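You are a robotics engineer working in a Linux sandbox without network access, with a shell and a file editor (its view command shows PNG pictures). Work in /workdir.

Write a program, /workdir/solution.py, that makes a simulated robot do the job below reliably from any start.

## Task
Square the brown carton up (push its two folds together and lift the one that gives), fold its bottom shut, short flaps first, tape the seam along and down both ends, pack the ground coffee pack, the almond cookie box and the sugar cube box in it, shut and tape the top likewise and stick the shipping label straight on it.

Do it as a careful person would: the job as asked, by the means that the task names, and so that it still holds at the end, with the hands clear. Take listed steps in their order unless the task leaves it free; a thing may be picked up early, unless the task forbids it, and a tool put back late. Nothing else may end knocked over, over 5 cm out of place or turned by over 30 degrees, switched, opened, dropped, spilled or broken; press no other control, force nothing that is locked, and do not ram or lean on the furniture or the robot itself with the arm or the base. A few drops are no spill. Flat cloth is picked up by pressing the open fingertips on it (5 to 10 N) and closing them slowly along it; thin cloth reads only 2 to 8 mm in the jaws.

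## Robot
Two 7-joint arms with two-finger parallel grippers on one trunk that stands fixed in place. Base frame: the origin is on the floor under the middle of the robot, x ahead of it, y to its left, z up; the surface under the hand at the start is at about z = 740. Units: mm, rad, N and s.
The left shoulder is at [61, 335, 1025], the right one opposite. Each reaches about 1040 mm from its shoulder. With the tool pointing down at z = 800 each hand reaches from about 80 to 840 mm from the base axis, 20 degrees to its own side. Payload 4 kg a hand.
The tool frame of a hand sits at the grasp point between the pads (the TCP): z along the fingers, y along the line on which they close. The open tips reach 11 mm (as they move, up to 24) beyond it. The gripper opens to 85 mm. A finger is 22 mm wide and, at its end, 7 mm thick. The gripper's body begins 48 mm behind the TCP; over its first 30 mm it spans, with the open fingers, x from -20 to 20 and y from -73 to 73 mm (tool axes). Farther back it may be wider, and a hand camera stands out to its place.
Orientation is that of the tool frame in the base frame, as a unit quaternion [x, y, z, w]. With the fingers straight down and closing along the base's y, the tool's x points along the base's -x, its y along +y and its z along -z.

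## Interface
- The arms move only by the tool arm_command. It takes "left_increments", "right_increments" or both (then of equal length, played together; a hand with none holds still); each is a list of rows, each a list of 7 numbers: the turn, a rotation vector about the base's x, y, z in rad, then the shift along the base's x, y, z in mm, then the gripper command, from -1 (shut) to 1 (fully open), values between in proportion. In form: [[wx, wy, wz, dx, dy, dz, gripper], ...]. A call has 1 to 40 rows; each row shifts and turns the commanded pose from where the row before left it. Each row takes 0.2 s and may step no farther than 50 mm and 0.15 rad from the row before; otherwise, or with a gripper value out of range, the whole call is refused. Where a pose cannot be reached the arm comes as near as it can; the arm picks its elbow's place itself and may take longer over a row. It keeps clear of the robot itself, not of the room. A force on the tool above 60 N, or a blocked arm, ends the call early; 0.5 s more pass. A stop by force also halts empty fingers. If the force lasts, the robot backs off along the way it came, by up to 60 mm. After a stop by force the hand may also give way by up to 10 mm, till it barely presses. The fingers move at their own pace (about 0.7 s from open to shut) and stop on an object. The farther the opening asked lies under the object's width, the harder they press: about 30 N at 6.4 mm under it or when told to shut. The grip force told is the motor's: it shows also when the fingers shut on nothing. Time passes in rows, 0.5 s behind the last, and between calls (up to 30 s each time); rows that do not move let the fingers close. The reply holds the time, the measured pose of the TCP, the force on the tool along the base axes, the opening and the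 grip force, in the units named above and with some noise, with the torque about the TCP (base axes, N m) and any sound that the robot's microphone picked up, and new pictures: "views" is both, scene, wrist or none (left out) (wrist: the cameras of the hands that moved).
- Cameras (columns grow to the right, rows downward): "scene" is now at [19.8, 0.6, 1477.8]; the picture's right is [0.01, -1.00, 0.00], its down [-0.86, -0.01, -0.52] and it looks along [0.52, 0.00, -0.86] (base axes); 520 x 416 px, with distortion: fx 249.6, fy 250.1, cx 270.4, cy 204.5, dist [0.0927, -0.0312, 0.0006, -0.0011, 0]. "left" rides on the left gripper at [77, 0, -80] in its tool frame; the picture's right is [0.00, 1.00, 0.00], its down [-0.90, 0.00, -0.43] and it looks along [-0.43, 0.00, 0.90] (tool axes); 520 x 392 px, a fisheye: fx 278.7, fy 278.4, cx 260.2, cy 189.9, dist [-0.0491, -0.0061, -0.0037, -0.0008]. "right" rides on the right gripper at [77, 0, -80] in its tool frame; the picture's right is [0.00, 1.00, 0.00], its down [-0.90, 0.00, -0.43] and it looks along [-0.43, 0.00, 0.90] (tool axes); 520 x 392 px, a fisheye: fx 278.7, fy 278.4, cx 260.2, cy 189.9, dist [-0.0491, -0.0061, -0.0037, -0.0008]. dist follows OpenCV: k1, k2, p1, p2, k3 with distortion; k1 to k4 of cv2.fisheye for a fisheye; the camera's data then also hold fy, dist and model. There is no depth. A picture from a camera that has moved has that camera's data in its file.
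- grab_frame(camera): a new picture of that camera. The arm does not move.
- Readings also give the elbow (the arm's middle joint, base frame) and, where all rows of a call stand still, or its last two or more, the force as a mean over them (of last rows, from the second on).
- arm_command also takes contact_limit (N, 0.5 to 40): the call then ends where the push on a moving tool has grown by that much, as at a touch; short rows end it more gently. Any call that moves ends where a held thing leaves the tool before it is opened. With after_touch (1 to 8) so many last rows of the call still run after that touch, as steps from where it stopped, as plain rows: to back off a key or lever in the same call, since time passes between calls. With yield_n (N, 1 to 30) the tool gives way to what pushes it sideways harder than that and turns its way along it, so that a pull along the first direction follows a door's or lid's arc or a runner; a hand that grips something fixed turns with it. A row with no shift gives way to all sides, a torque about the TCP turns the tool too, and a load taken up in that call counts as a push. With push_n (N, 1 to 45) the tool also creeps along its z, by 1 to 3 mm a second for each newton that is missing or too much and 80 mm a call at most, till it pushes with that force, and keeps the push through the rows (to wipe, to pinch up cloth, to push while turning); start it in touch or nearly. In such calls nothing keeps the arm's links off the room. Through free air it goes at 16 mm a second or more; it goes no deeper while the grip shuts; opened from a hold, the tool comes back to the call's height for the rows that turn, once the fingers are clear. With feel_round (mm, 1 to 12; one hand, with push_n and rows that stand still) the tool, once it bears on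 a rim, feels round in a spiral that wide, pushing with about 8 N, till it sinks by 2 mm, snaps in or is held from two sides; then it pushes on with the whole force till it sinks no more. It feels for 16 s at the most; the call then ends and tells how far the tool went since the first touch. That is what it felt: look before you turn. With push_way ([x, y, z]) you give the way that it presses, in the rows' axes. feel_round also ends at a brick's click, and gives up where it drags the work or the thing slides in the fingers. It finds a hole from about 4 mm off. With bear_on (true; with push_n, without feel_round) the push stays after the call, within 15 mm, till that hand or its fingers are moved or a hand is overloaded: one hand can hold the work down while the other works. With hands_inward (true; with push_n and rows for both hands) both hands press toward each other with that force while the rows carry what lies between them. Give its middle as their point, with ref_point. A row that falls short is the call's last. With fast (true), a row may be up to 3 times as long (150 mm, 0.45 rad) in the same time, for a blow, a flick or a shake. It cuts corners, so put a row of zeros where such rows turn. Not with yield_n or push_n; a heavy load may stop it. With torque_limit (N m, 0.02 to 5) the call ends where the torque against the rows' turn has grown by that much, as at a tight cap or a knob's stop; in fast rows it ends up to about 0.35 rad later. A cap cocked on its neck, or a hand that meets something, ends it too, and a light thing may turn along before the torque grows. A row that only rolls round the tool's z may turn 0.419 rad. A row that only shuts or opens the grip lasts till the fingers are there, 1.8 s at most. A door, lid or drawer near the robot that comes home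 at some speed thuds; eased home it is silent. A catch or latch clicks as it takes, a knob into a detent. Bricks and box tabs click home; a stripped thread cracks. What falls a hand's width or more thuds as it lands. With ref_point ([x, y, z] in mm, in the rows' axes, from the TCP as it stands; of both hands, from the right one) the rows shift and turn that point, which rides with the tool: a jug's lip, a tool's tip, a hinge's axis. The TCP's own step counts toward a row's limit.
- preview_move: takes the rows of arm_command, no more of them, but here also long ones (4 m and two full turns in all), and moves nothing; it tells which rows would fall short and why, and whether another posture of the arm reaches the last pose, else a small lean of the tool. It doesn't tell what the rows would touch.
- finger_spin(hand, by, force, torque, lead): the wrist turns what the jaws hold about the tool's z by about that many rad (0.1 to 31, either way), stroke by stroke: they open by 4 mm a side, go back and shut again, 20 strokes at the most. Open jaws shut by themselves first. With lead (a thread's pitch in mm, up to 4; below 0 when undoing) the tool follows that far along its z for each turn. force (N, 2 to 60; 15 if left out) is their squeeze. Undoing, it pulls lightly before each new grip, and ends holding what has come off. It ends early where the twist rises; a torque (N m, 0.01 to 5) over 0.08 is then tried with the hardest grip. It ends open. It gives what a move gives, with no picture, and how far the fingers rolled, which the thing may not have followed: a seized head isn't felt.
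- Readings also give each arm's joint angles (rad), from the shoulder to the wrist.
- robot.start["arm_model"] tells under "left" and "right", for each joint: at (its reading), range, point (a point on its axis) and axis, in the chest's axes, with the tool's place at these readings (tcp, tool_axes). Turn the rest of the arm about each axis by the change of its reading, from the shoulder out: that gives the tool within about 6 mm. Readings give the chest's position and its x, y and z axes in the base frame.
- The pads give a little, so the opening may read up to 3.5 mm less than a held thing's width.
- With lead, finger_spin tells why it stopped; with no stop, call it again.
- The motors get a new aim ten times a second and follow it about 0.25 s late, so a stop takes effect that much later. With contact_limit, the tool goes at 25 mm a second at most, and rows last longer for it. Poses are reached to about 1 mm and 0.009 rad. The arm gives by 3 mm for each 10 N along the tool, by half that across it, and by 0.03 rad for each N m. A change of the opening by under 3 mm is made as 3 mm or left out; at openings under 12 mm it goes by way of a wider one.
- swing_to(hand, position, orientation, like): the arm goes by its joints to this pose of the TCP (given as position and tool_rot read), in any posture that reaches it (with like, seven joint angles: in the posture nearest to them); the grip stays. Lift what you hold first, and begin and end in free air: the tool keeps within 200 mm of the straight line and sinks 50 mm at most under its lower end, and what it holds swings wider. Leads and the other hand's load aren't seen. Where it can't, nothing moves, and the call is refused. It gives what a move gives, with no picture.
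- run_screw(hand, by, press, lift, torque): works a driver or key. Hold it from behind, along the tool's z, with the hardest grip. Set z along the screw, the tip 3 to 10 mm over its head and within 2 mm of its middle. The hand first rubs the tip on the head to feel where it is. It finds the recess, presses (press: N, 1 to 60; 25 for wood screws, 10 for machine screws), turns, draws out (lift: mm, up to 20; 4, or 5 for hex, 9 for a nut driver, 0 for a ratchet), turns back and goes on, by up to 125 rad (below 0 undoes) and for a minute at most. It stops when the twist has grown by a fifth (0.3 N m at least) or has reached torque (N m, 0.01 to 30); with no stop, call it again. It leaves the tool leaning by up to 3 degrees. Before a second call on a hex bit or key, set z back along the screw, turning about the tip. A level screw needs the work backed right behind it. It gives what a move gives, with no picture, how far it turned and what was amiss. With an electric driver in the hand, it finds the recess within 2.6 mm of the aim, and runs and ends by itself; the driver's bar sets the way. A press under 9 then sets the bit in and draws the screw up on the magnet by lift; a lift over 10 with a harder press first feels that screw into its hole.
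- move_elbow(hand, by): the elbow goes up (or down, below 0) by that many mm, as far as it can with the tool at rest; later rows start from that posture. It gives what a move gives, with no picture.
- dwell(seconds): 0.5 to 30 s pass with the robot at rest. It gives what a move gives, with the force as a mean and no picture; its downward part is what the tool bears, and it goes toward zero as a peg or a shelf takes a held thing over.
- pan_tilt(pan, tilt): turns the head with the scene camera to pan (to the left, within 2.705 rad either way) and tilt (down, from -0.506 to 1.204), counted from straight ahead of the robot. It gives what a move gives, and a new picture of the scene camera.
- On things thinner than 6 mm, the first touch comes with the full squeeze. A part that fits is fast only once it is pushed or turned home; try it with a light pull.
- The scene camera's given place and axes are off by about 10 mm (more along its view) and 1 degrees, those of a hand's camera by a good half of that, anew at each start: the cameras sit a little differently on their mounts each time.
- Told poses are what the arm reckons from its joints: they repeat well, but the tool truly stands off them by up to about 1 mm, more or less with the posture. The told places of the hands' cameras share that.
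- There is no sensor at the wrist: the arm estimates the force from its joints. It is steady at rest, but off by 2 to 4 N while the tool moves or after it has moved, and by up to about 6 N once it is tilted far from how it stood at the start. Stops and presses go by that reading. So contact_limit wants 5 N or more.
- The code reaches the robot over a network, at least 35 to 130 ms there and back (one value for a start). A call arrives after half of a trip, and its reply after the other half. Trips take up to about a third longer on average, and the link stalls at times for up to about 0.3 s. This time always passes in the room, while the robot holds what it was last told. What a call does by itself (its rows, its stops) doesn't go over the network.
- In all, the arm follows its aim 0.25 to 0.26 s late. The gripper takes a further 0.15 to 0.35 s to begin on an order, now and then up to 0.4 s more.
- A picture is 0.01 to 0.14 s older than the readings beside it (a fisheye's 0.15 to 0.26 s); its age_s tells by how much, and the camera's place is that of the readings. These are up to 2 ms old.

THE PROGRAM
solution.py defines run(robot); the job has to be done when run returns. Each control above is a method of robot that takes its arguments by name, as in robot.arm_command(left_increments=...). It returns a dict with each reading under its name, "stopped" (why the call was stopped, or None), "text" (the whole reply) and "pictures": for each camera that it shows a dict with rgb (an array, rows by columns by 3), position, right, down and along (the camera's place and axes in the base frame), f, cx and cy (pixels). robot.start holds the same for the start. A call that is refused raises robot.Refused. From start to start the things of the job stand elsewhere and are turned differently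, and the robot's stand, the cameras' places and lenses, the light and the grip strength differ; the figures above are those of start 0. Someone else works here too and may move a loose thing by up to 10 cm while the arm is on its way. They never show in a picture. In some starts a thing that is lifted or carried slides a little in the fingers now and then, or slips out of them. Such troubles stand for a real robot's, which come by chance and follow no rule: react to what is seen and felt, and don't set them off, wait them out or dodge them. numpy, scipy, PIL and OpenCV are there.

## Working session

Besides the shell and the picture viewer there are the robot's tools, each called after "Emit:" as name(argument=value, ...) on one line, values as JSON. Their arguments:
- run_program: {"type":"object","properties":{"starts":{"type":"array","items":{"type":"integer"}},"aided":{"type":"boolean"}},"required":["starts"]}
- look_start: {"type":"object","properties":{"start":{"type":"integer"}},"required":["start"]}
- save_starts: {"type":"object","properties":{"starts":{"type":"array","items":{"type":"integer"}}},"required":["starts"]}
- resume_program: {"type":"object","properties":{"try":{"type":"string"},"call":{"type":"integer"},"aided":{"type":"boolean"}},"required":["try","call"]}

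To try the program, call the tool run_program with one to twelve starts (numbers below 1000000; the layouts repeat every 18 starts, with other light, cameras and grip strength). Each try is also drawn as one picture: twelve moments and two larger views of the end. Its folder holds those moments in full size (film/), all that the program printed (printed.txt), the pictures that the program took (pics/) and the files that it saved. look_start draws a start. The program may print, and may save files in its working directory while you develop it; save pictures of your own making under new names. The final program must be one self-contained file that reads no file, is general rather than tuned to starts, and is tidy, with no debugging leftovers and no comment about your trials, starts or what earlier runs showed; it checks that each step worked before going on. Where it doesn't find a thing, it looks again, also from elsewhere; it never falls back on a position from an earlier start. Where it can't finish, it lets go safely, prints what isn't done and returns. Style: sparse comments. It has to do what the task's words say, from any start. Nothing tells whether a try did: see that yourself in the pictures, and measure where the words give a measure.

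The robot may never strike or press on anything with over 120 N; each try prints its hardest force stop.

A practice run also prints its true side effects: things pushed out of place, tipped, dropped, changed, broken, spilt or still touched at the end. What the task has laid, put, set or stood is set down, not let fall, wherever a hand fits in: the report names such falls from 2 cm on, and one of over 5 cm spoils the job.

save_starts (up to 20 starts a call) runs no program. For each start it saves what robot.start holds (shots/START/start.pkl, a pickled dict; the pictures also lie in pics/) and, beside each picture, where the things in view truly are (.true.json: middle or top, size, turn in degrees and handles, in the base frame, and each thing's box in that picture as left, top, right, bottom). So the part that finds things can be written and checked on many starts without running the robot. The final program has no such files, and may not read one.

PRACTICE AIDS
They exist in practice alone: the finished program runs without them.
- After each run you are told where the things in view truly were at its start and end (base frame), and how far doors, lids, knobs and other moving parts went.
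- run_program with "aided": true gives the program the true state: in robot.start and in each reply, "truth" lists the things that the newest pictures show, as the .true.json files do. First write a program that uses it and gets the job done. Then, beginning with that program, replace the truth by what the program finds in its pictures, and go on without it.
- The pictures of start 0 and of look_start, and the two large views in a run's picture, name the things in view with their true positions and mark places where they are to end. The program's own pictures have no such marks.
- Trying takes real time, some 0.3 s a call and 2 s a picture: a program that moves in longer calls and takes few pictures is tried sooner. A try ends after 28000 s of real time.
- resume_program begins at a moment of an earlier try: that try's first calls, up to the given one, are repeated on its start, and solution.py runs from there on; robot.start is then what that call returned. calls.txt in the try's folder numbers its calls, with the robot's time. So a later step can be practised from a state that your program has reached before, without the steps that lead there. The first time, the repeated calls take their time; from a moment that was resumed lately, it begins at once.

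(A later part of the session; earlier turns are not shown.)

```bash
cd /workdir; cat src/70_job.py
```

```text
class Job:
    def __init__(self, robot):
        self.bot = Bot(robot)
        self.eyes = Eyes(self.bot)
        self.places, self.box, self.depth = {}, None, None
        self.gun, self.gun_home, self.loaded = None, None, ()

    def others(self, *names):
        return {k: v for k, v in self.places.items() if k not in names}

    def park(self, *hands):
        spots = {h: vec(450, -60 + 440 * SIDE[h], 1060) for h in hands}
        paths = {h: [(p, FORWARD, 85)] for h, p in spots.items() if norm(p - self.bot.p[h]) > 10}
        if paths:
            self.bot.travel(paths)

    def guesses(self, name):
        """Yields where to look for a thing: where it was, where the head sees it, then all over the table."""
        if name in self.places:
            yield self.places.pop(name)
        self.park(*HANDS)
        for place in self.eyes.search(name):
            yield place
            self.park(*HANDS)
        yield from (Place(x, y, 0) for y in (150, -50, -250, -450) for x in (440, 620, 800))

    def peer(self, name):
        """Measures a thing with a hand's camera from close by, and searches for it if need be."""
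        height = 965 if name in (*GOODS, "label") else SAFE + 20
        for guess in self.guesses(name):
            for _ in range(2):
                point = middle(name, guess) + Z * 40
                h = "left" if point[1] > -170 else "right"
                self.park(OTHER[h])
                self.bot.travel({h: [peering_pose(h, point, height)]}, settle=1, strict=False)
                place = self.eyes.find(name, guess, [h])
                if not place:
                    break
                if norm(place.c - guess.c) < 65:
                    self.places[name] = place
                    return
                guess = place
        raise Trouble("the %s isn't to be found" % name)

    def refind(self, name, cams):
        """Looks at a thing once more; tells whether it still lies where it did."""
        before = self.places.get(name)
        now = before and self.eyes.find(name, before, cams)
        if not now:
            self.peer(name)
            return False
        self.places[name] = now
        return norm(now.c - before.c) < 14 and abs(wrap(now.yaw - before.yaw)) < 6

    def survey(self):
        """Finds all things from the head, then has the hands' cameras look closer."""
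        self.park(*HANDS)
        self.places = self.eyes.survey()
        for name in (*GOODS, "label", "tape gun", "flat carton"):
            self.peer(name)
        leaflet = self.eyes.align(self.places) or next(self.eyes.search("leaflet"), None)
        if leaflet:
            self.places["leaflet"] = leaflet
        dbg_found(self.bot, "leaflet", leaflet, 0)
        self.depth = ground(self.places)

    def clear(self):
        """Sets aside those of the goods that lie where the carton has to stand or that it would put out of reach."""
        bot = self.bot
        spot = working_place(bot.arm, self.others("flat carton", *GOODS), self.depth, RIM_UP)
        for k, (name, size) in enumerate(GOODS.items()):
            place, room = self.places[name], Room({**self.others("flat carton", *list(GOODS)[:k + 1]), "open carton": spot})
            free = Room({"open carton": spot}).gap(place.put(footprint(size))) > 40
            if free and (grasping(bot.arm, room, place, size) or dragging(bot.arm, room, self.depth, place, size)):
                continue
            for _ in range(3):
                try:
                    h = self.pick(name)
                    goal = spare_place(bot.arm, h, Room({**self.others(name), "open carton": spot}), self.depth, size)
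                    dbg("   aside", name, h, goal.c, goal.yaw)
                    self.put_down(h, name, grasp_pose(goal, size), 130)
                    self.places[name] = goal
                    self.refind(name, [h])
                    break
                except Slipped:
                    self.withdraw()
                    self.peer(name)

    def slide(self, goal):
        """Drags the flat carton under the fingertips of both hands."""
        bot, flat = self.bot, self.places["flat carton"]
        turn = wrap(-90 - flat.toward(goal, 0.5).yaw)

        def way(h, z):
            return [press_pose(h, slide_place(self.places["flat carton"], goal, k), turn, z) for k in np.linspace(0, 1, 6)]
        bot.travel({h: way(h, 110)[:1] + way(h, 6) for h in HANDS}, 880, settle=1)
        if not self.refind("flat carton", HANDS):
            return
        bot.both(lambda h: way(h, 25)[:1], step=30)
        bot.both(lambda h: way(h, 5.5)[:1], step=6, settle=1)
        bot.both(lambda h: way(h, 5.5), step=18, turn=0.08, settle=1)
        bot.both(lambda h: way(h, 110)[-1:], settle=1)
        self.places["flat carton"] = goal
        self.refind("flat carton", HANDS)

    def take_folds(self, high):
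        """Brings the fingertips against both folds, higher than their creases by high, and gives the carton's place as they feel it."""
        bot = self.bot
        for _ in range(6):
            flat = self.places["flat carton"]
            goal = squaring_place(bot.arm, self.places)
            if goal is not flat:
                self.slide(goal)
                continue

            def folds(h, z=0, gap=8):
                flat = self.places["flat carton"]
                return shifted(lifter_pose(flat, 0, 200 + gap) if h == "left" else blocker_pose(flat, 17, gap + 1), Z * (z + high[h]))
            ways = opening_paths(flat)
            bot.travel({h: [folds(h, 85), folds(h), *ways[h][::4], ways[h][-1]] for h in HANDS}, 870, settle=1)
            if not self.refind("flat carton", HANDS):
                continue
            bot.both(lambda h: [folds(h, 62)])
            down = not bot.both(lambda h: [folds(h)], step=8, touch=12) and all(bot.p[h][2] < folds(h)[0][2] + 3 for h in HANDS)
            if down and bot.both(lambda h: [folds(h, 0, -9)], step=4, touch=8):
                flat = self.places["flat carton"]
                return flat.moved(np.mean([(bot.p[h] - folds(h, 0, 0)[0]) @ flat.e1 for h in HANDS]), 0)
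            bot.both(lambda h: [shifted(bot.pose(h), Z * 90)])
        raise Trouble("the flat carton can't be taken by its folds")

    def open_folds(self):
        """Pushes the folds together and lifts the left one. If it doesn't give, they are taken anew at other heights."""
        bot = self.bot
        for high in ((0, 0), (-1.2, 1), (0.8, -1.2), (-1.2, -1.2), (0.8, 1)):
            high = dict(zip(HANDS, high))
            flat = self.take_folds(high)
            ways = {h: [shifted(pose, Z * high[h]) for pose in way] for h, way in opening_paths(flat).items()}
            bot.both(lambda h: ways[h][:11], step=25, settle=1)
            dbg("   give %.1f" % bot.give())
            dbg_peek(bot, "half")
            if -3 < bot.give() < 20:
                bot.both(lambda h: opening_paths(flat)[h][11:], step=25, settle=1, strict=False)
                return flat
            bot.both(lambda h: ways[h][10::-1], step=25)
            bot.both(lambda h: [shifted(ways[h][0], Z * z - flat.e1 * SIDE[h] * 16) for z in (0, 90)], step=25)
        raise Trouble("the flat carton doesn't give")

    def open_tube(self):
        """Opens the carton into a tube and bends that past upright so that it stays open."""
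        bot, flat = self.bot, self.open_folds()
        dbg_peek(bot, "open")
        bot.go("right", bending_pose(flat, 105, 35), bending_pose(flat, 105, 10), step=40)
        bot.go("right", *(bending_pose(flat, a) for a in (105, 109, 114)), step=8)
        dbg_peek(bot, "taken")
        bot.play({"left": [shifted(bot.pose("left"), Z * 30 - flat.e1 * 60)], "right": [bending_pose(flat, a) for a in (120, 125, 129)]}, step=20, settle=1)
        dbg_peek(bot, "bent")
        bot.wait(12)
        bot.go("right", *(bending_pose(flat, a) for a in range(125, 99, -5)), bending_pose(flat, 94, 8), bending_pose(flat, 92, 45), step=14)
        dbg_peek(bot, "free")
        return flat.moved(170 - SHOVE, 0, 90)

    def square(self):
        for _ in range(3):
            self.box = self.open_tube()
            self.overlook(208)
            if self.shows("right", tube_looks):
                del self.places["flat carton"]
                return
            self.peer("flat carton")
        raise Trouble("the carton doesn't stay squared up")

    def overlook(self, top):
        """Brings the right hand's camera over the carton; the left hand waits beside it."""
        p = self.bot.p["left"]
        aside = vec(430, max(p[1], self.box.c[1] + 270), max(p[2], 1000))
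        self.bot.travel({"right": [overlook_pose(self.box, top)], "left": [(aside, FORWARD, 85)]}, 1000, settle=1)

    def shows(self, cam, looks, *free):
        """Tells whether the carton looks like that, at once or from another place, and keeps where it was seen."""
        box = self.eyes.carton(cam, self.box, looks, *free)
        if not box and cam == "right":
            self.bot.shift(cam, Z * 60 - self.box.e1 * 50, settle=1, strict=False)
        box = box or self.eyes.carton(cam if cam == "right" else "scene", self.box, looks, *free)
        self.box = box or self.box
        return bool(box)

    def see(self, cam, state, looks, *free):
        if not self.shows(cam, looks, *free):
            raise Trouble("the carton isn't " + state)

    def see_open(self, rim, splay):
        self.overlook(rim + 70)
        self.see("right", "standing open", *open_shape(rim, 0, splay))

    def taped(self, top):
        self.overlook(top)
        return self.shows("right", lambda: shut_looks(top, True)) and self.eyes.taped(self.box, top)

    def carry(self, path, down):
        """Takes the carton between both hands along path(hand, gap) and sets it down at down(hand, lift, gap)."""
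        bot = self.bot
        bot.travel({h: [shifted(path(h, 45)[0], Z * 60), *path(h, -6)[::3], down(h, 0, -6), down(h, 60, 45)] for h in HANDS})
        bot.both(lambda h: path(h, 45)[:1] + path(h, 22)[:1], settle=3)
        free = dict(bot.force)
        for gap in (-6, -10, -14):
            bot.both(lambda h: path(h, gap)[:1], step=6, settle=3)
            squeeze = np.mean([(bot.force[h] - free[h]) @ self.box.e2 * SIDE[h] for h in HANDS])
            dbg("   squeeze %.1f at %d" % (squeeze, gap))
            if squeeze > 6:
                break
        else:
            raise Trouble("the hands don't hold the carton")
        ways, self.loaded = {h: path(h, gap) + [down(h, 12, gap)] for h in HANDS}, HANDS
        for k in range(0, len(ways["left"]), 5):
            bot.both(lambda h: ways[h][k:k + 5], step=22, turn=0.1, settle=1)
            dbg("   give %.1f" % bot.give())
            if MOCK and not dbg("   mock"): continue
            if bot.give() < 3 and not bot.last["stopped"]:
                raise Slipped("the carton slipped from between the hands")
        dbg_peek(bot, "over")
        bot.both(lambda h: [down(h, -2, gap)], step=4, settle=1)
        self.loaded = ()
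        dbg_peek(bot, "set")
        bot.both(lambda h: [shifted(bot.pose(h), down(h, 0, 8)[0] - down(h, 0, gap)[0])], step=8)
        bot.both(lambda h: [down(h, 25, 30), down(h, 130, 60)], step=35)

    def stand(self):
        """Squares the tube between the hands and stands it bottom up."""
        tube, spot = self.box, working_place(self.bot.arm, self.places, self.depth, RIM_DOWN)
        self.carry(lambda h, gap: standing_path(h, tube, spot, gap), lambda h, lift, gap: clamp_pose(h, spot, 121 + lift, 180, gap, *STAND_HOLD))
        self.box = spot
        self.see_open(RIM_DOWN, 0)

    def flip(self):
        box, spot = self.box, working_place(self.bot.arm, self.places, self.depth, RIM_UP)
        self.carry(lambda h, gap: flipping_path(h, box, spot, gap), lambda h, lift, gap: clamp_pose(h, spot, 55 + lift, 0, gap, *FLIP_HOLD))
        self.box = spot
        self.see_open(RIM_UP, 0)

    def turn(self, spot):
        """Moves the upright carton to another place."""
        box = self.box
        self.carry(lambda h, gap: [clamp_pose(h, box.toward(spot, k), 55 + lift, 0, gap, *FLIP_HOLD) for k, lift in ((0, 0), (0, 12), (0.5, 12))],
                   lambda h, lift, gap: clamp_pose(h, spot, 55 + lift, 0, gap, *FLIP_HOLD))
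        self.box = spot
        if not self.taped(RIM_UP + 4):
            raise Trouble("the carton isn't standing shut")

    def spread(self, rim, angle):
        """Bends the long flaps outward: their creases give, and there is room for a hand."""
        bot, flaps = self.bot, spread_flaps(self.box, rim)
        bot.travel({h: [shifted(f.pose(0, 8), Z * 60 - f.out * 50), f.pose(0, 8), f.pose(angle)] for h, f in flaps.items()}, TABLE + rim + 144)
        bot.both(lambda h: [shifted(flaps[h].pose(0, 8), Z * 50), flaps[h].pose(0, 8)], step=20)
        bot.both(lambda h: [flaps[h].pose(a) for a in np.linspace(0, angle, 6)], step=14, settle=angle // 14)
        dbg_peek(bot, "spread")
        bot.both(lambda h: [flaps[h].pose(0.7 * angle), flaps[h].pose(0.4 * angle), shifted(flaps[h].pose(0.35 * angle), Z * 80)], step=25)
        self.see_open(rim, 0.45 * angle)

    def fold_short(self, rim, splay):
        """Folds both short flaps at once, then holds them down with the open right hand."""
        bot, box = self.bot, self.box
        short, long = short_flaps(box, rim), long_flaps(box, rim)
        ways = {h: [shifted(f.pose(0, 22), Z * 50), f.pose(0, 22), f.pose(120), *long[h].approach(splay), long[h].pose(90)] for h, f in short.items()}
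        bot.travel(ways, TABLE + rim + 120)
        bot.both(lambda h: [short[h].pose(0, 22)], step=25)
        bot.both(lambda h: [short[h].pose(a) for a in range(0, 121, 15)], step=14, settle=12)
        dbg_peek(bot, "short")
        off = {h: [f.pose(70), shifted(f.pose(60), Z * 75)] for h, f in short.items()}
        bot.play({"left": off["left"] + long["left"].approach(splay)[:1], "right": off["right"] + [holding_pose(box, rim, 135)]}, step=40, settle=1)
        self.see("right", "standing with its short flaps folded", *open_shape(rim, -60, splay * 2 / 3))
        bot.play({"left": long_flaps(self.box, rim)["left"].approach(splay), "right": [holding_pose(self.box, rim, 70)]}, step=40)
        bot.go("right", holding_pose(self.box, rim, 0), step=14, settle=1)
        dbg_peek(bot, "pressed")

    def shut(self, rim, splay):
        """Folds the short flaps, then the long ones, which stand out by up to splay; the left hand stays on the seam."""
        self.fold_short(rim, splay)
        bot, box = self.bot, self.box
        long = long_flaps(box, rim)

        def fold(h):
            return [long[h].pose(a) for a in range(-splay, 91, 15)] + [long[h].pose(90, -3 - 5 * (h == "left"))]
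        bot.go("left", *fold("left"), step=16, settle=1)
        dbg_peek(bot, "long 1")
        bot.go("right", holding_pose(box, rim, 115), *long["right"].approach(splay))
        bot.go("right", *fold("right"), step=16, settle=6)
        dbg_peek(bot, "long 2")
        off = {h: [f.pose(60), shifted(f.pose(45), Z * 40)] for h, f in long.items()}
< truncated lines 291-376 >
...gn(1, along), self.bot.width["right"]
        self.bot.heard = ""
        for _ in range(16):
            off = self.roll((along, z, lean), step=4, settle=2)
            if out * off[0] > (least if "rip" in self.bot.heard else most) or self.bot.width["right"] > shut + 1.5:
                return along, off
            along -= out * (1.5 if out * off[0] > 2 else 3)
        raise Trouble("the tape gun doesn't meet the carton")

    def tail(self, along, start, end, lean, *give):
        """Lays tape on an end wall from one height to another; gives the roller's last mark and where it touches."""
        out = math.copysign(1, along)
        for firmer in (1.5, 3, 4.5):
            mark, off = self.bear(along, start, lean, *give)
            last = (mark - out * firmer, end - np.clip(off[2], -9, 4), lean)
            if self.lay(last, step=5):
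                return last, mark + off[0]
            dbg("   NO RIP")
            along = mark + off[0] + out * 3
            self.roll((along, *last[1:]), (along, start, lean), step=8)
        raise Trouble("the tape doesn't stick to the carton's end")

    def tape_far_end(self, top):
        """Sticks the tape to the far wall and rolls it up onto the top; gives the roller's height there."""
        self.bot.travel({"right": self.gun.course(self.box, top, FAR_LEAN)}, carrying=True)
        self.roll((142, top + 20, FAR_LEAN), (132, top - TAIL, FAR_LEAN), step=30, settle=2)
        self.gun = self.eyes.gun() or self.gun
        (far, _, _), touch = self.tail(118, top - TAIL, top - 3, FAR_LEAN, 4.5, 9)
        self.box, far = self.box.moved(touch - ROLLER_END, 0), far - touch + ROLLER_END
        over = top + (6 if top > RIM_DOWN else 3)
        self.roll((far, top, FAR_LEAN), (far - 2, over - 2, FAR_LEAN), (far - 6, over, FAR_LEAN), (80, over, FAR_LEAN), step=4, settle=2)
        return over + np.clip(self.roll((78, over, FAR_LEAN), settle=1)[2] - 4.5, -4, 4)

    def tape_near_end(self, top, over):
        """Rolls the tape round the edge and down the near wall, and tilts the gun till its blade cuts."""
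        sag = self.roll((-105, over, NEAR_LEAN), (-113, over - 1, NEAR_LEAN), (-118, top - 2, NEAR_LEAN), (-118, top - 6, NEAR_LEAN), step=3, settle=2)[2]
        (near, z, _), _ = self.tail(-114, top - 9 - np.clip(sag, -6, 3), top - TAIL, NEAR_LEAN, 2.2, 3.5)
        for push, lean in ((0, -47), (0, -42), (0, -38), (1, -35), (3, -32), (3, -50), (5, -40), (7, -30)):
            self.roll((near + push, z, lean), step=6, settle=2)
            if "snap" in self.bot.heard:
                return
        raise Trouble("the tape isn't cut")

    def lay_strip(self, rim):
        """Tapes the seam from the far wall to the near one, while the left hand holds the carton; tells whether the tape ran through."""
        bot, top, pressing = self.bot, rim + 4, self.bot.pose("left")
        self.fetch_gun()
        if norm(bot.p["left"] - pressing[0]) > 30:
            return False
        if norm(bot.pose("left")[0] - pressing[0]) > 0.5:
            bot.go("left", pressing, step=6, settle=2)
        over = self.tape_far_end(top)
        self.roll((76, over, FAR_LEAN))
        box, side = self.box, side_pose(self.box, rim)
        around = (side[0] + box.e2 * 40 - box.e1 * 60 + Z * 60, tool(-Z - box.e2 * 0.5, -box.e1 - box.e2), 85)
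        bot.play({"left": [shifted(bot.pose("left"), Z * 27), around, shifted(side, Z * 15)], "right": [bot.pose("right")]}, carrying="right")
        bot.go("left", shifted(side, -Z * 19), step=10, settle=2)
        dbg_peek(bot, "side", "left")
        self.gun = self.eyes.gun() or self.gun
        whole = self.lay((0, over, FAR_LEAN), (-96, over, NEAR_LEAN), step=8) and "snap" not in bot.heard
        self.tape_near_end(top, over)
        self.roll((-135, top - TAIL, -38), step=8)
        dbg_peek(bot, "cut")
        self.roll((-135, top - 30, -30, -120), (-80, top + 20, -25, -170), step=30)
        bot.go("left", shifted(side, Z * 30 + box.e2 * 30), shifted(side, Z * 100 + box.e2 * 80))
        return whole

    def tape(self, rim):
        """Lays a strip of tape; if it isn't whole, the flaps are pressed shut again for another one."""
        for _ in range(3):
            try:
                whole = self.lay_strip(rim)
            except Trouble as trouble:
                print("The taping was broken off: %s." % trouble)
                dbg_fail(self, trouble)
                whole = False
            self.return_gun()
            dbg_inspect(self, rim)
            if whole and self.taped(rim + 4):
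                return
            self.hold_seam(rim)
        raise Trouble("the seam isn't taped")

    def drag(self, name, room):
        bot, size = self.bot, GOODS[name]
        choice = dragging(bot.arm, room, self.depth, self.places[name], size)
        if not choice:
            raise Trouble("the %s is out of reach" % name)
        h, R, d = choice
        dbg("   drag", name, h, d)

        def over(z):
            return drag_pose(R, self.places[name], size, z)
        self.park(OTHER[h])
        bot.travel({h: [over(90), over(0), shifted(over(0), d), shifted(over(150), d)]}, 990, settle=1)
        if self.refind(name, [h]):
            bot.go(h, over(15), step=30)
            if bot.go(h, over(-8), step=4, touch=5):
                bot.go(h, shifted(bot.pose(h), -Z * 3), shifted(bot.pose(h), d - Z * 3), step=8, settle=1)
                self.places[name] = Place(*(self.places[name].c + d)[:2], self.places[name].yaw)
            bot.shift(h, Z * 110, settle=1)
            self.refind(name, [h])

    def pick(self, name, then=()):
        """Takes one of the goods with a hand that also reaches the poses in then, and tells which; one that lies badly is dragged first."""
        bot, size = self.bot, GOODS[name]

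        def grasp(z):
            return grasp_pose(self.places[name], size, z)
        for _ in range(8):
            room = Room({**self.others(name), **({"open carton": self.box} if self.box else {})})
            choice = grasping(bot.arm, room, self.places[name], size, then)
            if not choice:
                self.drag(name, room)
                continue
            h, self.places[name] = choice
            self.park(OTHER[h])
            bot.travel({h: [grasp(85), grasp(0), grasp(200)]}, 990, settle=1)
            if not self.refind(name, [h]):
                continue
            bot.go(h, grasp(35))
            if not bot.go(h, grasp(0), step=8, touch=10) and abs(bot.jaws(h, size[1] - 8) + 1.5 - size[1]) < 5:
                self.loaded = (h,)
                bot.go(h, (*grasp(215)[:2], bot.grip[h]), step=35, settle=1, carrying=True)
                return h
            bot.jaws(h, size[1] + 18)
        raise Trouble("the %s can't be taken" % name)

    def put_down(self, h, name, pose, height):
        """Brings one of the goods from that height over the pose down to it, till it touches, and lets go."""
        bot, down = self.bot, (*pose[:2], self.bot.grip[h])
        bot.travel({h: [shifted(down, Z * height), down]}, 965, settle=1, carrying=True)
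        if bot.width[h] < GOODS[name][1] - 6:
            raise Slipped("the %s slipped out" % name)
        slid, hang = self.eyes.slip(h, name) or (0 * Z, 15)
        down = shifted(down, -down[1] @ slid)
        bot.go(h, shifted(down, Z * height), shifted(down, Z * (20 + hang)), step=20, carrying=True)
        bot.go(h, shifted(down, -Z * 8), step=4, touch=6)
        dbg_peek(bot, "stowed", h)
        bot.jaws(h, GOODS[name][1] + 12)
        self.loaded = ()
        bot.shift(h, Z * height, step=30, settle=1)

    def stow(self, name, along, level):
        for _ in range(3):
            try:
                pose = stow_pose(self.box, GOODS[name], along, level)
                h = self.pick(name, [shifted(pose, Z * (200 - level))])
                self.put_down(h, name, pose, 200 - level)
            except Slipped:
                self.withdraw()
                self.overlook(RIM_UP + 70)
                h = "right"
            self.box = self.eyes.carton(h, self.box, *open_shape(RIM_UP, 0, SPLAY * 2 / 3)) or self.box
            if self.eyes.packed(h, name, self.box):
                del self.places[name]
                return
            self.peer(name)
        raise Trouble("the %s doesn't get into the carton" % name)

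    def pack(self):
        coffee, cookies, sugar = GOODS
        self.stow(coffee, 36, FLOOR)
        self.stow(cookies, -36, FLOOR)
        self.stow(sugar, 31, FLOOR + GOODS[coffee][2])
        self.see_open(RIM_UP, SPLAY * 2 / 3)

    def take_label(self, goal, top):
        """Takes the label by its free end with the left hand."""
        bot = self.bot
        for _ in range(4):
            self.peer("label")
            self.park("right")
            label = self.places["label"]
            way = label_path(label, self.box)
            bot.travel({"left": way}, 960)
            bot.go("left", way[1], settle=1)
            if norm((self.eyes.find("label", label, ["left"]) or label).c - label.c) < 22:
                break
            bot.go("left", way[0])
        else:
            raise Trouble("the label can't be taken")
        beside, on, _ = label_poses(label, goal, top)
        bot.go("left", beside, step=25)
        bot.go("left", on, step=10, settle=1)
        bot.jaws("left", 0, 5)
        bot.shift("left", Z * 20, step=7)
        bot.go("left", (*shifted(dipped(on, 125, 27), -label.e1 * 20)[:2], 0), step=30, settle=1)

    def aim_label(self, goal, top):
        """Shows the label to the right hand's camera, and gives the left hand's pose that holds it straight, just over the goal."""
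        bot, inward = self.bot, goal.moved(0, -20)
        lay = label_poses(self.places["label"], goal, top)[2]
        self.park("right")
        bot.travel({"left": [dipped(lay, 80, 20), shifted(lay, Z * 30), lay, shifted(lay, -goal.e1 * 40)]}, 930, step=35)
        bot.go("left", shifted(lay, Z * 30 + inward.c - goal.c), step=25, strict=False)
        bot.travel({"right": [overlook_pose(inward, top + 20)]}, 1000, settle=1)
        held = self.eyes.label(inward, top + 32)
        if not held:
            return None
        turn = rot(Z, goal.yaw - held.yaw)
        return goal.c + turn @ (bot.p["left"] - held.c) * (1, 1, 0) + Z * (lay[0][2] - TABLE), turn @ lay[1], 0

    def stick_label(self, lay, goal, top):
        """Pins the label's far end to the carton with the right hand while the left one slips out from under it; gives its place if it stays."""
        bot = self.bot
        finger = tips_at(tool(-Z + goal.e2 * 0.6, -goal.e2), goal.at(25, -5, top), 0, 11)
        bot.travel({"right": [shifted(finger, Z * 80 - goal.e2 * 50), finger]}, 960)
        bot.go("left", shifted(lay, Z * 30), lay, step=8, settle=1)
        dbg_peek(bot, "label down", "right")
        bot.go("right", shifted(finger, Z * 25), shifted(finger, Z * 12), step=25)
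        bot.go("right", shifted(finger, -Z * 10), step=4, touch=8)
        bot.shift("right", -Z * 4.5, settle=3)
        bot.go("left", (lay[0] + Z * 1.5, lay[1], 16), settle=3)
        bot.shift("left", -goal.e1 * 40, step=6, strict=False)
        dbg_peek(bot, "label free", "right")
        bot.play({"left": [dipped(shifted(bot.pose("left"), goal.e1 * 15), 60, 20)], "right": [shifted(finger, Z * 40)]}, strict=False)
        bot.go("left", tips_at(tool(-Z - goal.e2 * 0.5, goal.e1), goal.at(20, 180, top + 110), 0), strict=False)
        bot.go("right", overlook_pose(goal, top - 20), settle=1)
        return self.eyes.label(goal, top + 2)

    def label(self):
        """Sticks the label on a long flap and presses it all over."""
        bot, top = self.bot, RIM_UP + 4
        spot = labelling_place(bot.arm, self.places, self.box)
        if spot is not self.box:
            self.turn(spot)
        goal, lay, stuck = self.box.moved(0, 38), None, None
        for _ in range(4):
            if not lay:
                self.take_label(goal, top)
            lay = self.aim_label(goal, top)
            stuck = lay and self.stick_label(lay, goal, top)
            if stuck:
                break
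        else:
            raise Trouble("the label doesn't stay on the carton")
        for along in (36, 0, -36):
            dab = tips_at(tool(-Z, goal.e1), stuck.at(along, 0, top), 26)
            bot.go("right", shifted(dab, Z * 25), shifted(dab, Z * 8), step=25)
            bot.go("right", shifted(dab, -Z * 12), step=4, touch=8)
            bot.go("right", shifted(bot.pose("right"), -Z * 3), shifted(dab, Z * 25), step=15)
        bot.travel({"right": [overlook_pose(goal, top - 20)]}, 900, settle=1)
        stuck = self.eyes.label(stuck, top)
        dbg_peek(bot, "label end")
        self.park(*HANDS)
        if not stuck or abs(stuck.yaw - goal.yaw) > 8:
            raise Trouble("the label doesn't lie straight on the carton")

    def withdraw(self):
        """Opens the hands that held something and lifts them."""
        hands, self.loaded = self.loaded, ()
        self.bot.play({h: [(*self.bot.aim[h], 85)] for h in hands}, settle=3)
        self.bot.play({h: [raised(h, shifted(self.bot.pose(h), Y * SIDE[h] * 40 * (len(hands) - 1)), SAFE)] for h in hands}, strict=False)

    def let_go(self):
        """Sets down what the hands hold and takes them out of the way."""
        bot = self.bot
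        if self.loaded:
            bot.play({h: [shifted(bot.pose(h), Z * (TABLE + 25 - bot.p[h][2]))] for h in self.loaded}, step=8, touch=8, strict=False)
            self.withdraw()
        for h in HANDS:
            bot.go(h, raised(h, bot.pose(h), SAFE + 60), strict=False)
        if self.gun and bot.width["right"] > 10:
            self.lower_gun()
        self.park(*HANDS)

    def steps(self):
        return (("finding the things", lambda: (self.survey(), self.clear())), ("squaring the carton", self.square), ("standing it bottom up", self.stand),
                ("folding the bottom", lambda: (self.spread(RIM_DOWN, 45), self.shut(RIM_DOWN, 30))), ("taping the bottom", lambda: self.tape(RIM_DOWN)),
                ("turning the carton over", self.flip), ("opening the top", lambda: self.spread(RIM_UP, 85)), ("packing", self.pack),
                ("folding the top", lambda: self.shut(RIM_UP, SPLAY)), ("taping the top", lambda: self.tape(RIM_UP)), ("labelling", self.label))


def run(robot):
    robot = dbg_robot(robot)
    job = Job(robot)
    steps = job.steps()
    for k, (name, step) in enumerate(steps):
        if dbg_stage(job, k, name): continue
        try:
            step()
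        except (Trouble, robot.Refused) as trouble:
            dbg_fail(job, trouble)
            print("Stopped: %s. Not done: %s." % (trouble, ", ".join(n for n, _ in steps[k:])))
            with contextlib.suppress(Trouble, robot.Refused):
                job.let_go()
            dbg_end(job)
            return
    dbg_stage(job, len(steps), "end")
    dbg_end(job)
```

```bash
cd /workdir; sed -n 288,380p src/70_job.py
```

```text
        bot.go("right", *fold("right"), step=16, settle=6)
        dbg_peek(bot, "long 2")
        off = {h: [f.pose(60), shifted(f.pose(45), Z * 40)] for h, f in long.items()}
        bot.play(off)
        self.hold_seam(rim)

    def hold_seam(self, rim):
        """Presses both long flaps, which have sprung back a little, shut with the left hand, which stays there."""
        self.overlook(rim + 45)
        self.see("right", "standing with its flaps folded", *open_shape(rim, -88, -53))
        bot, box = self.bot, self.box
        onto, span = span_approach(box, rim), span_pose(box, rim)
        bot.travel({"right": [(box.at(0, -230, rim + 150), FORWARD, 60)]})
        bot.travel({"left": [*onto, span, side_pose(box, rim)]}, 1000)
        bot.go("left", onto[1], settle=2)
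        free = bot.force["left"][2]
        bot.go("left", shifted(span, Z * 20), shifted(span, -Z * 15), step=12, settle=3)
        bot.shift("left", Z * np.clip((bot.force["left"][2] - free - 24) / 2, -8, 5), settle=3)
        dbg_peek(bot, "span %.1f" % (bot.force["left"][2] - free))
        if not 10 < bot.force["left"][2] - free < 40:
            raise Trouble("the flaps don't shut")
        self.see("left", "shut", lambda: shut_looks(rim + 4, False))

    def fetch_gun(self):
        bot = self.bot

        def grip(z):
            gun = self.places["tape gun"]
            return gun.at(*GUN_GRIP[:2], 29 + GUN_GRIP[2] + z), gun.R @ FORWARD, 55
        for _ in range(5):
            bot.travel({"right": [grip(110), grip(0), grip(250)]}, 960, settle=1)
            if not self.refind("tape gun", ["right"]):
                continue
            bot.go("right", grip(50))
            if not bot.go("right", grip(0), step=8, touch=15) and 16 < bot.jaws("right", 0, 6) < 28:
                self.gun_home = self.gun_home or self.places["tape gun"]
                bot.go("right", (*grip(150)[:2], 0), step=35, settle=2)
                if bot.width["right"] > 10:
                    self.gun = self.eyes.gun()
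                    if self.gun:
                        return
                    bot.go("right", (*grip(0)[:2], 0), step=10, settle=1)
            bot.jaws("right", 55)
        raise Trouble("the tape gun can't be taken")

    def lower_gun(self):
        """Lowers the gun onto its place; if its nose hangs, it turns level in the fingers as it lands."""
        bot, gun = self.bot, self.gun
        home, self.places["tape gun"] = self.gun_home.moved(0.3 * gun.droop, 0), self.gun_home

        def grip(z):
            return home.at(*gun.p[:2], max(29 + gun.p[2], 27) + z), home.R @ FORWARD, 0
        hang = 205 * sind(max(gun.droop, 0))
        bot.travel({"right": [grip(250), grip(0)]}, carrying=True)
        bot.go("right", grip(hang + 20), carrying=True)
        bot.go("right", grip(0), step=10, settle=1)
        bot.jaws("right", 55)
        bot.shift("right", Z * 110, settle=1)

    def return_gun(self):
        """Brings the gun back to where it was taken from, also from where it has fallen."""
        for _ in range(4):
            with contextlib.suppress(Slipped):
                if self.gun and self.bot.width["right"] > 10:
                    self.lower_gun()
            self.gun = None
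            self.refind("tape gun", ["right"])
            place, home = self.places["tape gun"], self.gun_home or self.places["tape gun"]
            if norm(place.c - home.c) < 30 and abs(wrap(place.yaw - home.yaw)) < 15:
                self.gun_home = None
                return
            self.fetch_gun()
        raise Trouble("the tape gun can't be put back")

    def roll(self, *marks, **how):
        """Moves the gun's roller through marks (along, height, lean); gives how far it is held off the last, along the carton's axes."""
        self.bot.go("right", *(self.gun.pose(self.box, *m) for m in marks), carrying=True, strict=False, **how)
        dbg_roller(self.bot, self.gun, self.box, marks[-1])
        return self.box.local(self.gun.roller(self.bot.p["right"], self.bot.R["right"])) - (marks[-1][0], 0, marks[-1][1])

    def lay(self, *marks, step):
        """Rolls through the marks; tells whether tape was heard to come off the roll."""
        self.bot.heard = ""
        self.roll(*marks, step=step, settle=2)
        return "rip" in self.bot.heard

    def bear(self, along, z, lean, least, most):
        """Moves the roller against an end wall till the arm gives by least and the tape is heard to stick, or by most; gives its mark and offset."""
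        out, shut = math.copysign(1, along), self.bot.width["right"]
        self.bot.heard = ""
        for _ in range(16):
            off = self.roll((along, z, lean), step=4, settle=2)
            if out * off[0] > (least if "rip" in self.bot.heard else most) or self.bot.width["right"] > shut + 1.5:
```

```bash
cd /workdir; cat src/00_base.py src/10_arm.py src/20_bot.py
```

```text
"""Sets up a flat carton, tapes its bottom, packs three goods, tapes its top and labels it. Units: mm, degrees, N."""
import contextlib
import copy
import itertools
import math
import re

import cv2
import numpy as np
from scipy.optimize import least_squares, minimize
from scipy.spatial import ConvexHull
from scipy.spatial.transform import Rotation as Rot

X, Y, Z = np.eye(3)
HANDS = ("left", "right")
SIDE, OTHER = {"left": 1, "right": -1}, {"left": "right", "right": "left"}
SHOULDER = {h: np.array([61.0, 335 * s, 1025]) for h, s in SIDE.items()}
TABLE = 740.0
SAFE = 1030.0


class Trouble(Exception):
    """A step didn't work."""


class Slipped(Trouble):
    """The held thing left the hand."""


class Short(Trouble):
    """The arm fell short of a pose."""


def vec(*a):
    return np.array(a, float)


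def norm(v):
    return float(np.linalg.norm(v))


def unit(v):
    return np.asarray(v, float) / norm(v)


def cosd(a):
    return math.cos(math.radians(a))


def sind(a):
    return math.sin(math.radians(a))


def wrap(a, period=360):
    return (a + period / 2) % period - period / 2


def rot(axis, deg):
    return Rot.from_rotvec(unit(axis) * math.radians(deg)).as_matrix()


def turn_between(a, b):
    return Rot.from_matrix(b @ a.T).as_rotvec()


class Place:
    """A pose on the table."""

    def __init__(self, x, y, yaw):
        c, s = cosd(yaw), sind(yaw)
        self.yaw, self.c, self.R = wrap(yaw), vec(x, y, TABLE), np.array([[c, -s, 0], [s, c, 0], [0, 0, 1]])
        self.e1, self.e2 = self.R[:, 0], self.R[:, 1]

    def at(self, a, b, z=0):
        return self.c + self.R @ (a, b, z)

    def put(self, points):
        return self.c + np.asarray(points, float) @ self.R.T

    def local(self, points):
        return (np.asarray(points, float) - self.c) @ self.R

    def moved(self, a, b, turn=0):
        return Place(*self.at(a, b)[:2], self.yaw + turn)

    def toward(self, other, k):
        return Place(*(self.c + (other.c - self.c) * k)[:2], self.yaw + wrap(other.yaw - self.yaw) * k)


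def tool(z, x):
    """Tool axes with the fingers along z and the camera's side towards x."""
    z = unit(z)
    x = unit(np.asarray(x, float) - z * np.dot(x, z))
    return np.column_stack([x, np.cross(z, x), z])


def tip(opening):
    """How far the fingertips reach beyond the TCP."""
    return math.sqrt(57.5**2 - (opening / 2 - 5.5)**2) - 33


def tips_at(R, point, opening, edge=0):
    """The pose (place, axes, opening) that has the fingertips' middle, or their edge along the tool's x, at point."""
    return np.asarray(point, float) - R @ (edge, 0, tip(opening)), R, opening


def touching(R, point, n, opening):
    """The pose in which the fingertips, pushing along n, just touch the plane through point."""
    return tips_at(R, point - n * (11 * abs(R[:, 0] @ n) + (opening / 2 + 7) * abs(R[:, 1] @ n)), opening)


def within_reach(h, point, R):
    """The axes R of a hand that points down, leaned towards its shoulder as far as it must to reach point."""
    way = (point - SHOULDER[h]) * (1, 1, 0)
    most = math.sqrt(680**2 - (point[2] - 755)**2)
    return rot(np.cross(way, Z), np.clip((norm(way) - most) / 4.5, 0, 40)) @ R


def reaching(h, pose):
    return pose[0], within_reach(h, pose[0], pose[1]), pose[2]


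def shifted(pose, d):
    return (pose[0] + d, *pose[1:])


def wrist(h, pose):
    """The wrist's place, seen from the shoulder."""
    return pose[0] - pose[1][:, 2] * 310 - SHOULDER[h]


def raised(h, pose, z):
    """The pose lifted to that height, and drawn towards the shoulder if the arm is too short for it."""
    if pose[0][2] >= z:
        return pose
    pose = shifted(pose, Z * (z - pose[0][2]))
    way, up = wrist(h, pose) * (1, 1, 0), wrist(h, pose)[2]
    return shifted(pose, -unit(way) * max(0, norm(way) - math.sqrt(720**2 - up**2)))


FORWARD = tool(-Z, X)


class Arm:
    """Kinematics of one arm, in the base frame."""

    def __init__(self, start, hand):
        m = start["arm_model"][hand]
        axes, chest = np.array(start["chest axes"], float).T, vec(*start["chest position"])
        self.side = SIDE[hand]
        self.at, self.range = vec(*m["at"]), np.array(m["range"])
        self.point = np.array(m["point"]) @ axes.T + chest
        self.axis = np.array([unit(axes @ a) for a in m["axis"]])
        self.tcp = axes @ m["tcp"] + chest
        self.R = Rot.from_matrix(axes @ np.array(m["tool_axes"]).T).as_matrix()
        self.K = np.array([np.cross(np.eye(3), a) for a in self.axis])
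        self.KK = self.K @ self.K

    def forward(self, q):
        d = (q - self.at)[:, None, None]
        turns = np.eye(3) + np.sin(d) * self.K + (1 - np.cos(d)) * self.KK
        R, t, points, axes = np.eye(3), np.zeros(3), np.zeros((7, 3)), np.zeros((7, 3))
        for i in range(7):
            points[i], axes[i] = R @ self.point[i] + t, R @ self.axis[i]
            R = R @ turns[i]
            t = points[i] - R @ self.point[i]
        return R @ self.tcp + t, R @ self.R, points, axes

    def inverse(self, p, R, q, rounds=40, fixed=None):
        q = np.array(q, float)
        for _ in range(rounds):
            tcp, Rq, points, axes = self.forward(q)
            e = np.concatenate([(p - tcp) / 300, cv2.Rodrigues(R @ Rq.T)[0][:, 0]])
            if e @ e < 2e-5:
                return q, True
            arm = (tcp - points) / 300
            J = np.hstack([axes[:, [1, 2, 0]] * arm[:, [2, 0, 1]] - axes[:, [2, 0, 1]] * arm[:, [1, 2, 0]], axes]).T
            if fixed is not None:
                J[:, fixed] = 0
            dq = J.T @ np.linalg.solve(J @ J.T + 1e-3 * np.eye(6), e)
            q = np.clip(q + dq * min(1, 0.4 / max(np.abs(dq).max(), 1e-9)), self.range[:, 0], self.range[:, 1])
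        return q, False

    def ease(self, q):
        """How far a posture is from the joints' ends, a straight wrist or shoulder, the table and the other arm."""
        tcp, _, (*_, elbow, _, _, _), _ = self.forward(q)
        room = np.minimum(q - self.range[:, 0], self.range[:, 1] - q) * [1, 1, 1, 3, 1, 2, 1]
        return min(room.min(), 0.25 + 0.6 * abs(q[5]), 0.04 + 0.55 * max(q[1], 0), (elbow[2] - 900) / 250,
                   (self.side * elbow[1] - min(110, self.side * tcp[1] + 140)) / 200)

    def follow(self, q, poses, floor=-1.0):
        """The least ease along a path that starts in posture q."""
        p, R = self.forward(q)[:2]
        worst = 9.0
        for p1, R1, *_ in poses:
            a = turn_between(R, R1)
            n = int(max(norm(p1 - p) / 90, norm(a) / 0.3)) + 1
            for k in range(1, n + 1):
                q, ok = self.inverse(p + (p1 - p) * k / n, cv2.Rodrigues(a * k / n)[0] @ R, q, 8)
                worst = min(worst, self.ease(q)) if ok else -1.0
                if worst <= floor:
                    return worst
            p, R = p1, R1
        return worst

    def postures(self, p, R):
        """Postures that reach a pose, for several places of the elbow and both ways of the wrist."""
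        for q3 in (-0.6, -0.3, -0.9, 0.0, -1.2, 0.3, -1.5):
            for q5, q7 in ((0, 0), (0, 2), (0, -2), (-1.8, 0), (1.8, 0), (-1.8, 2), (-1.8, -2)):
                q, ok = self.inverse(p, R, [-0.1, 0.7, q3, 1.7, q5, 1.1, q7], 25, fixed=2)
                if ok:
                    other = q * [1, 1, 1, 1, 1, -1, 1]
                    other[[4, 6]] -= math.pi * np.sign(q[[4, 6]])
                    yield from (q, other)
                    break

    def best(self, poses, near=None):
        """The ease and the first posture of the easiest way along a path, with a usual wrist and a posture like near preferred."""
        top, choice = -1.0, None
        for q in self.postures(*poses[0][:2]):
            share = (0.3 if q[5] < 0 else 1) * (1 if near is None else 1 - 0.06 * np.abs(q - near).max())
            ease = min(self.follow(q, poses, top / share if top > 0 else top), 0.5)
            score = ease * share if ease > 0 else ease
            if score > top:
                top, choice = score, q
        return top, choice


def roll_of(h, R):
    """How a hand is rolled: 0 with its camera ahead, 90 with it outward, -180 with it towards the robot."""
    axis = np.cross(R[:, 2], -Z)
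    x = R[:, 0] if norm(axis) < 1e-6 else rot(axis, math.degrees(math.atan2(norm(axis), -R[2, 2]))) @ R[:, 0]
    return wrap(SIDE[h] * math.degrees(math.atan2(x[1], x[0])) + 40) - 40


def rolled(h, roll):
    return rot(Z, SIDE[h] * roll) @ FORWARD


class Bot:
    """Moves the hands along paths of poses (place, axes, opening) and keeps the last readings."""

    def __init__(self, robot):
        self.robot = robot
        self.arm = {h: Arm(robot.start, h) for h in HANDS}
        self.p, self.R, self.q, self.force, self.width, self.aim = {}, {}, {}, {}, {}, {}
        self.heard = ""
        self.read(robot.start)
        self.grip = dict(self.width)

    def read(self, reply, loaded=()):
        """The hands in loaded keep their commanded pose, which a load may bend them away from."""
        self.last = reply
        self.heard += str(reply.get("heard", ""))
        for h in HANDS:
            self.p[h], self.R[h] = vec(*reply[h + "_position"]), Rot.from_quat(reply[h + "_tool_rot"]).as_matrix()
            self.q[h], self.width[h] = vec(*reply[h + "_joint angles"]), reply[h + "_grip_width"]
            self.force[h] = vec(*reply.get(h + "_mean force", reply[h + "_wrist_force"]))
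            if h not in loaded:
                self.aim[h] = (self.p[h], self.R[h])

    def pose(self, h):
        return (*self.aim[h], self.grip[h])

    def give(self):
        """How far the thing between the hands holds them apart, beyond what was commanded."""
        return norm(self.p["left"] - self.p["right"]) - norm(self.aim["left"][0] - self.aim["right"][0])

    def rows(self, paths, step, turn):
        """The pose of each row, the hands passing their paths' poses at the same time."""
        out = {h: [self.pose(h)] for h in paths}
        for k in range(max(map(len, paths.values()))):
            legs = {}
            for h, path in paths.items():
                (p, R, _), (p1, R1, opening) = out[h][-1], path[min(k, len(path) - 1)]
                legs[h] = (p, R, p1 - p, turn_between(R, R1), opening)
            n = math.ceil(max(max(norm(d) / step, norm(a) / turn, 0.5) for _, _, d, a, _ in legs.values()))
            for h, (p, R, d, a, opening) in legs.items():
                out[h] += [(p + d * i / n, cv2.Rodrigues(a * i / n)[0] @ R, opening) for i in range(1, n + 1)]
        return {h: v[1:] for h, v in out.items()}

    def play(self, paths, step=49.0, turn=0.149, settle=0, touch=None, carrying=False, strict=True):
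        """Plays the paths together. With touch (N), tells whether they ended early on a touch."""
        todo = {h: v + v[-1:] * settle for h, v in self.rows(paths, step, turn).items()}
        while any(todo.values()):
            args = {"contact_limit": touch} if touch else {}
            for h, v in todo.items():
                args[h + "_increments"] = [[*map(float, turn_between(a[1], b[1])), *map(float, b[0] - a[0]), float(np.clip(b[2] / 42.5 - 1, -1, 1))]
                                           for a, b in zip([self.aim[h]] + v, v[:40])]
            reply = self.robot.arm_command(**args)
            stop, short = reply["stopped"] or "", "out of reach" in reply["text"]
            row = re.search(r"row (\d+)", stop)
            n = min(int(row[1]) if row else 40, len(v))
            for h, v in todo.items():
                self.aim[h], self.grip[h] = v[n - 1][:2], v[n - 1][2]
            self.read(reply, () if stop else [h for h in HANDS if not (short and h in todo)])
            dbg_call(self)
            if "left the tool" in stop:
                if carrying is True or carrying and carrying + " hand" in stop:
                    raise Slipped("the held thing slipped out")
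            elif "changed by" in stop:
                return True
            elif stop:
                raise Trouble("a hand ran into something")
            elif short and strict and any(norm(self.p[h] - v[n - 1][0]) > 12 or norm(turn_between(self.R[h], v[n - 1][1])) > 0.12 for h, v in todo.items()):
                raise Short("a pose is out of reach")
            todo = self.rows({h: v[n - 1:] for h, v in todo.items()}, 49.9, 0.1499) if stop or short and n < len(v) else {h: v[n:] for h, v in todo.items()}
        return False

    def go(self, h, *poses, **how):
        return self.play({h: poses}, **how)

    def both(self, path, **how):
        return self.play({h: path(h) for h in HANDS}, **how)

    def shift(self, h, d, **how):
        return self.go(h, shifted(self.pose(h), d), **how)

    def jaws(self, h, opening, settle=4):
        self.go(h, (*self.aim[h], opening), settle=settle)
        return self.width[h]

    def route(self, h, path, height, wide):
        """A way through the free air to a path, nearer to the shoulder or farther from it if need be, and the ease of both."""
        up, over = raised(h, self.pose(h), height), raised(h, path[0], height)
        a, b = roll_of(h, up[1]), roll_of(h, over[1])
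        half = cv2.Rodrigues(turn_between(up[1], over[1]) / 2)[0] @ up[1] if abs(a - b) < 100 else rolled(h, (a + b) / 2)
        mid = (up[0] + over[0]) / 2 + Y * SIDE[h] * wide * (abs(a - b) > 60)
        ways = []
        for pull in (0, 80, -80, 160, -160):
            way = [up, (mid + unit((SHOULDER[h] - mid) * (1, 1, 0)) * pull, half, over[2]), over]
            ways.append((self.arm[h].follow(self.q[h], way + list(path)), way))
            if ways[-1][0] >= 0.15:
                break
        return max(ways, key=lambda w: w[0])

    def swing(self, h, pose, q):
        """Goes to a pose by the joints, by way of a place near the shoulder if the straight way is refused; tells whether it got there."""
        def to(p, R, like):
            try:
                self.read(self.robot.swing_to(hand=h, position=p.tolist(), orientation=Rot.from_matrix(R).as_quat().tolist(), like=like.tolist()), [OTHER[h]])
                dbg_call(self)
                return True
            except self.robot.Refused as why:
                dbg("   REFUSED", str(why)[:200])
                return False
        there = self.arm[h].inverse(*pose[:2], q, 80)[0]
        if to(*pose[:2], there):
            return True
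        near = vec(430, SIDE[h] * max(330, SIDE[h] * self.p[OTHER[h]][1] + 280), SAFE + 70)
        ways = [(np.abs(way - there).max(), R, way) for R in (FORWARD, rolled(h, -60)) for way in self.arm[h].postures(near, R)]
        return to(near, *min(ways, key=lambda w: w[0])[1:]) and to(*pose[:2], there)

    def travel(self, paths, height=SAFE, again=False, **how):
        """Brings each hand through the free air to the first pose of its path, in a posture that suits the whole path."""
        routes, swings, high = {}, {}, max(SAFE, height) + 60
        for h, path in paths.items():
            now, routes[h] = self.route(h, path, height, 60 * (len(paths) > 1))
            now *= 0.3 if self.q[h][5] < 0 < now and not how.get("carrying") else 1
            if now < (0.06 if how.get("carrying") else 0.15) or again:
                up, _, over = routes[h]
                ease, q = self.arm[h].best([over, *path], self.q[h])
                dbg("   posture", h, "%.2f -> %.2f" % (now, ease), q)
                if ease > (-1 if again else now + 0.03):
                    if again or self.arm[h].follow(self.q[h], routes[h]) < 0.05 or q[5] * self.q[h][5] < 0:
                        routes[h], over = [raised(h, up, high)], raised(h, over, high)
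                    swings[h] = (over, q)
        try:
            if swings:
                self.play({h: routes[h][:1] for h in paths}, **{**how, "strict": False})
                for h in sorted(paths, key=lambda h: -norm(paths[h][0][0] - self.p[OTHER[h]])):
                    if routes[h][1:]:
                        self.go(h, *routes[h][1:], **how)
                    if h in swings and not self.swing(h, *swings[h]):
                        self.go(h, *self.route(h, paths[h], height, 0)[1], **how)
            self.play({h: ([] if swings else routes[h]) + [paths[h][0]] for h in paths}, **how)
        except Short:
            dbg("   SHORT in travel")
            if again:
                raise
            self.travel(paths, height, True, **how)
        self.aim.update({h: (self.p[h], self.R[h]) for h in paths})

    def wait(self, seconds):
        self.read(self.robot.dwell(seconds=seconds), HANDS)
```

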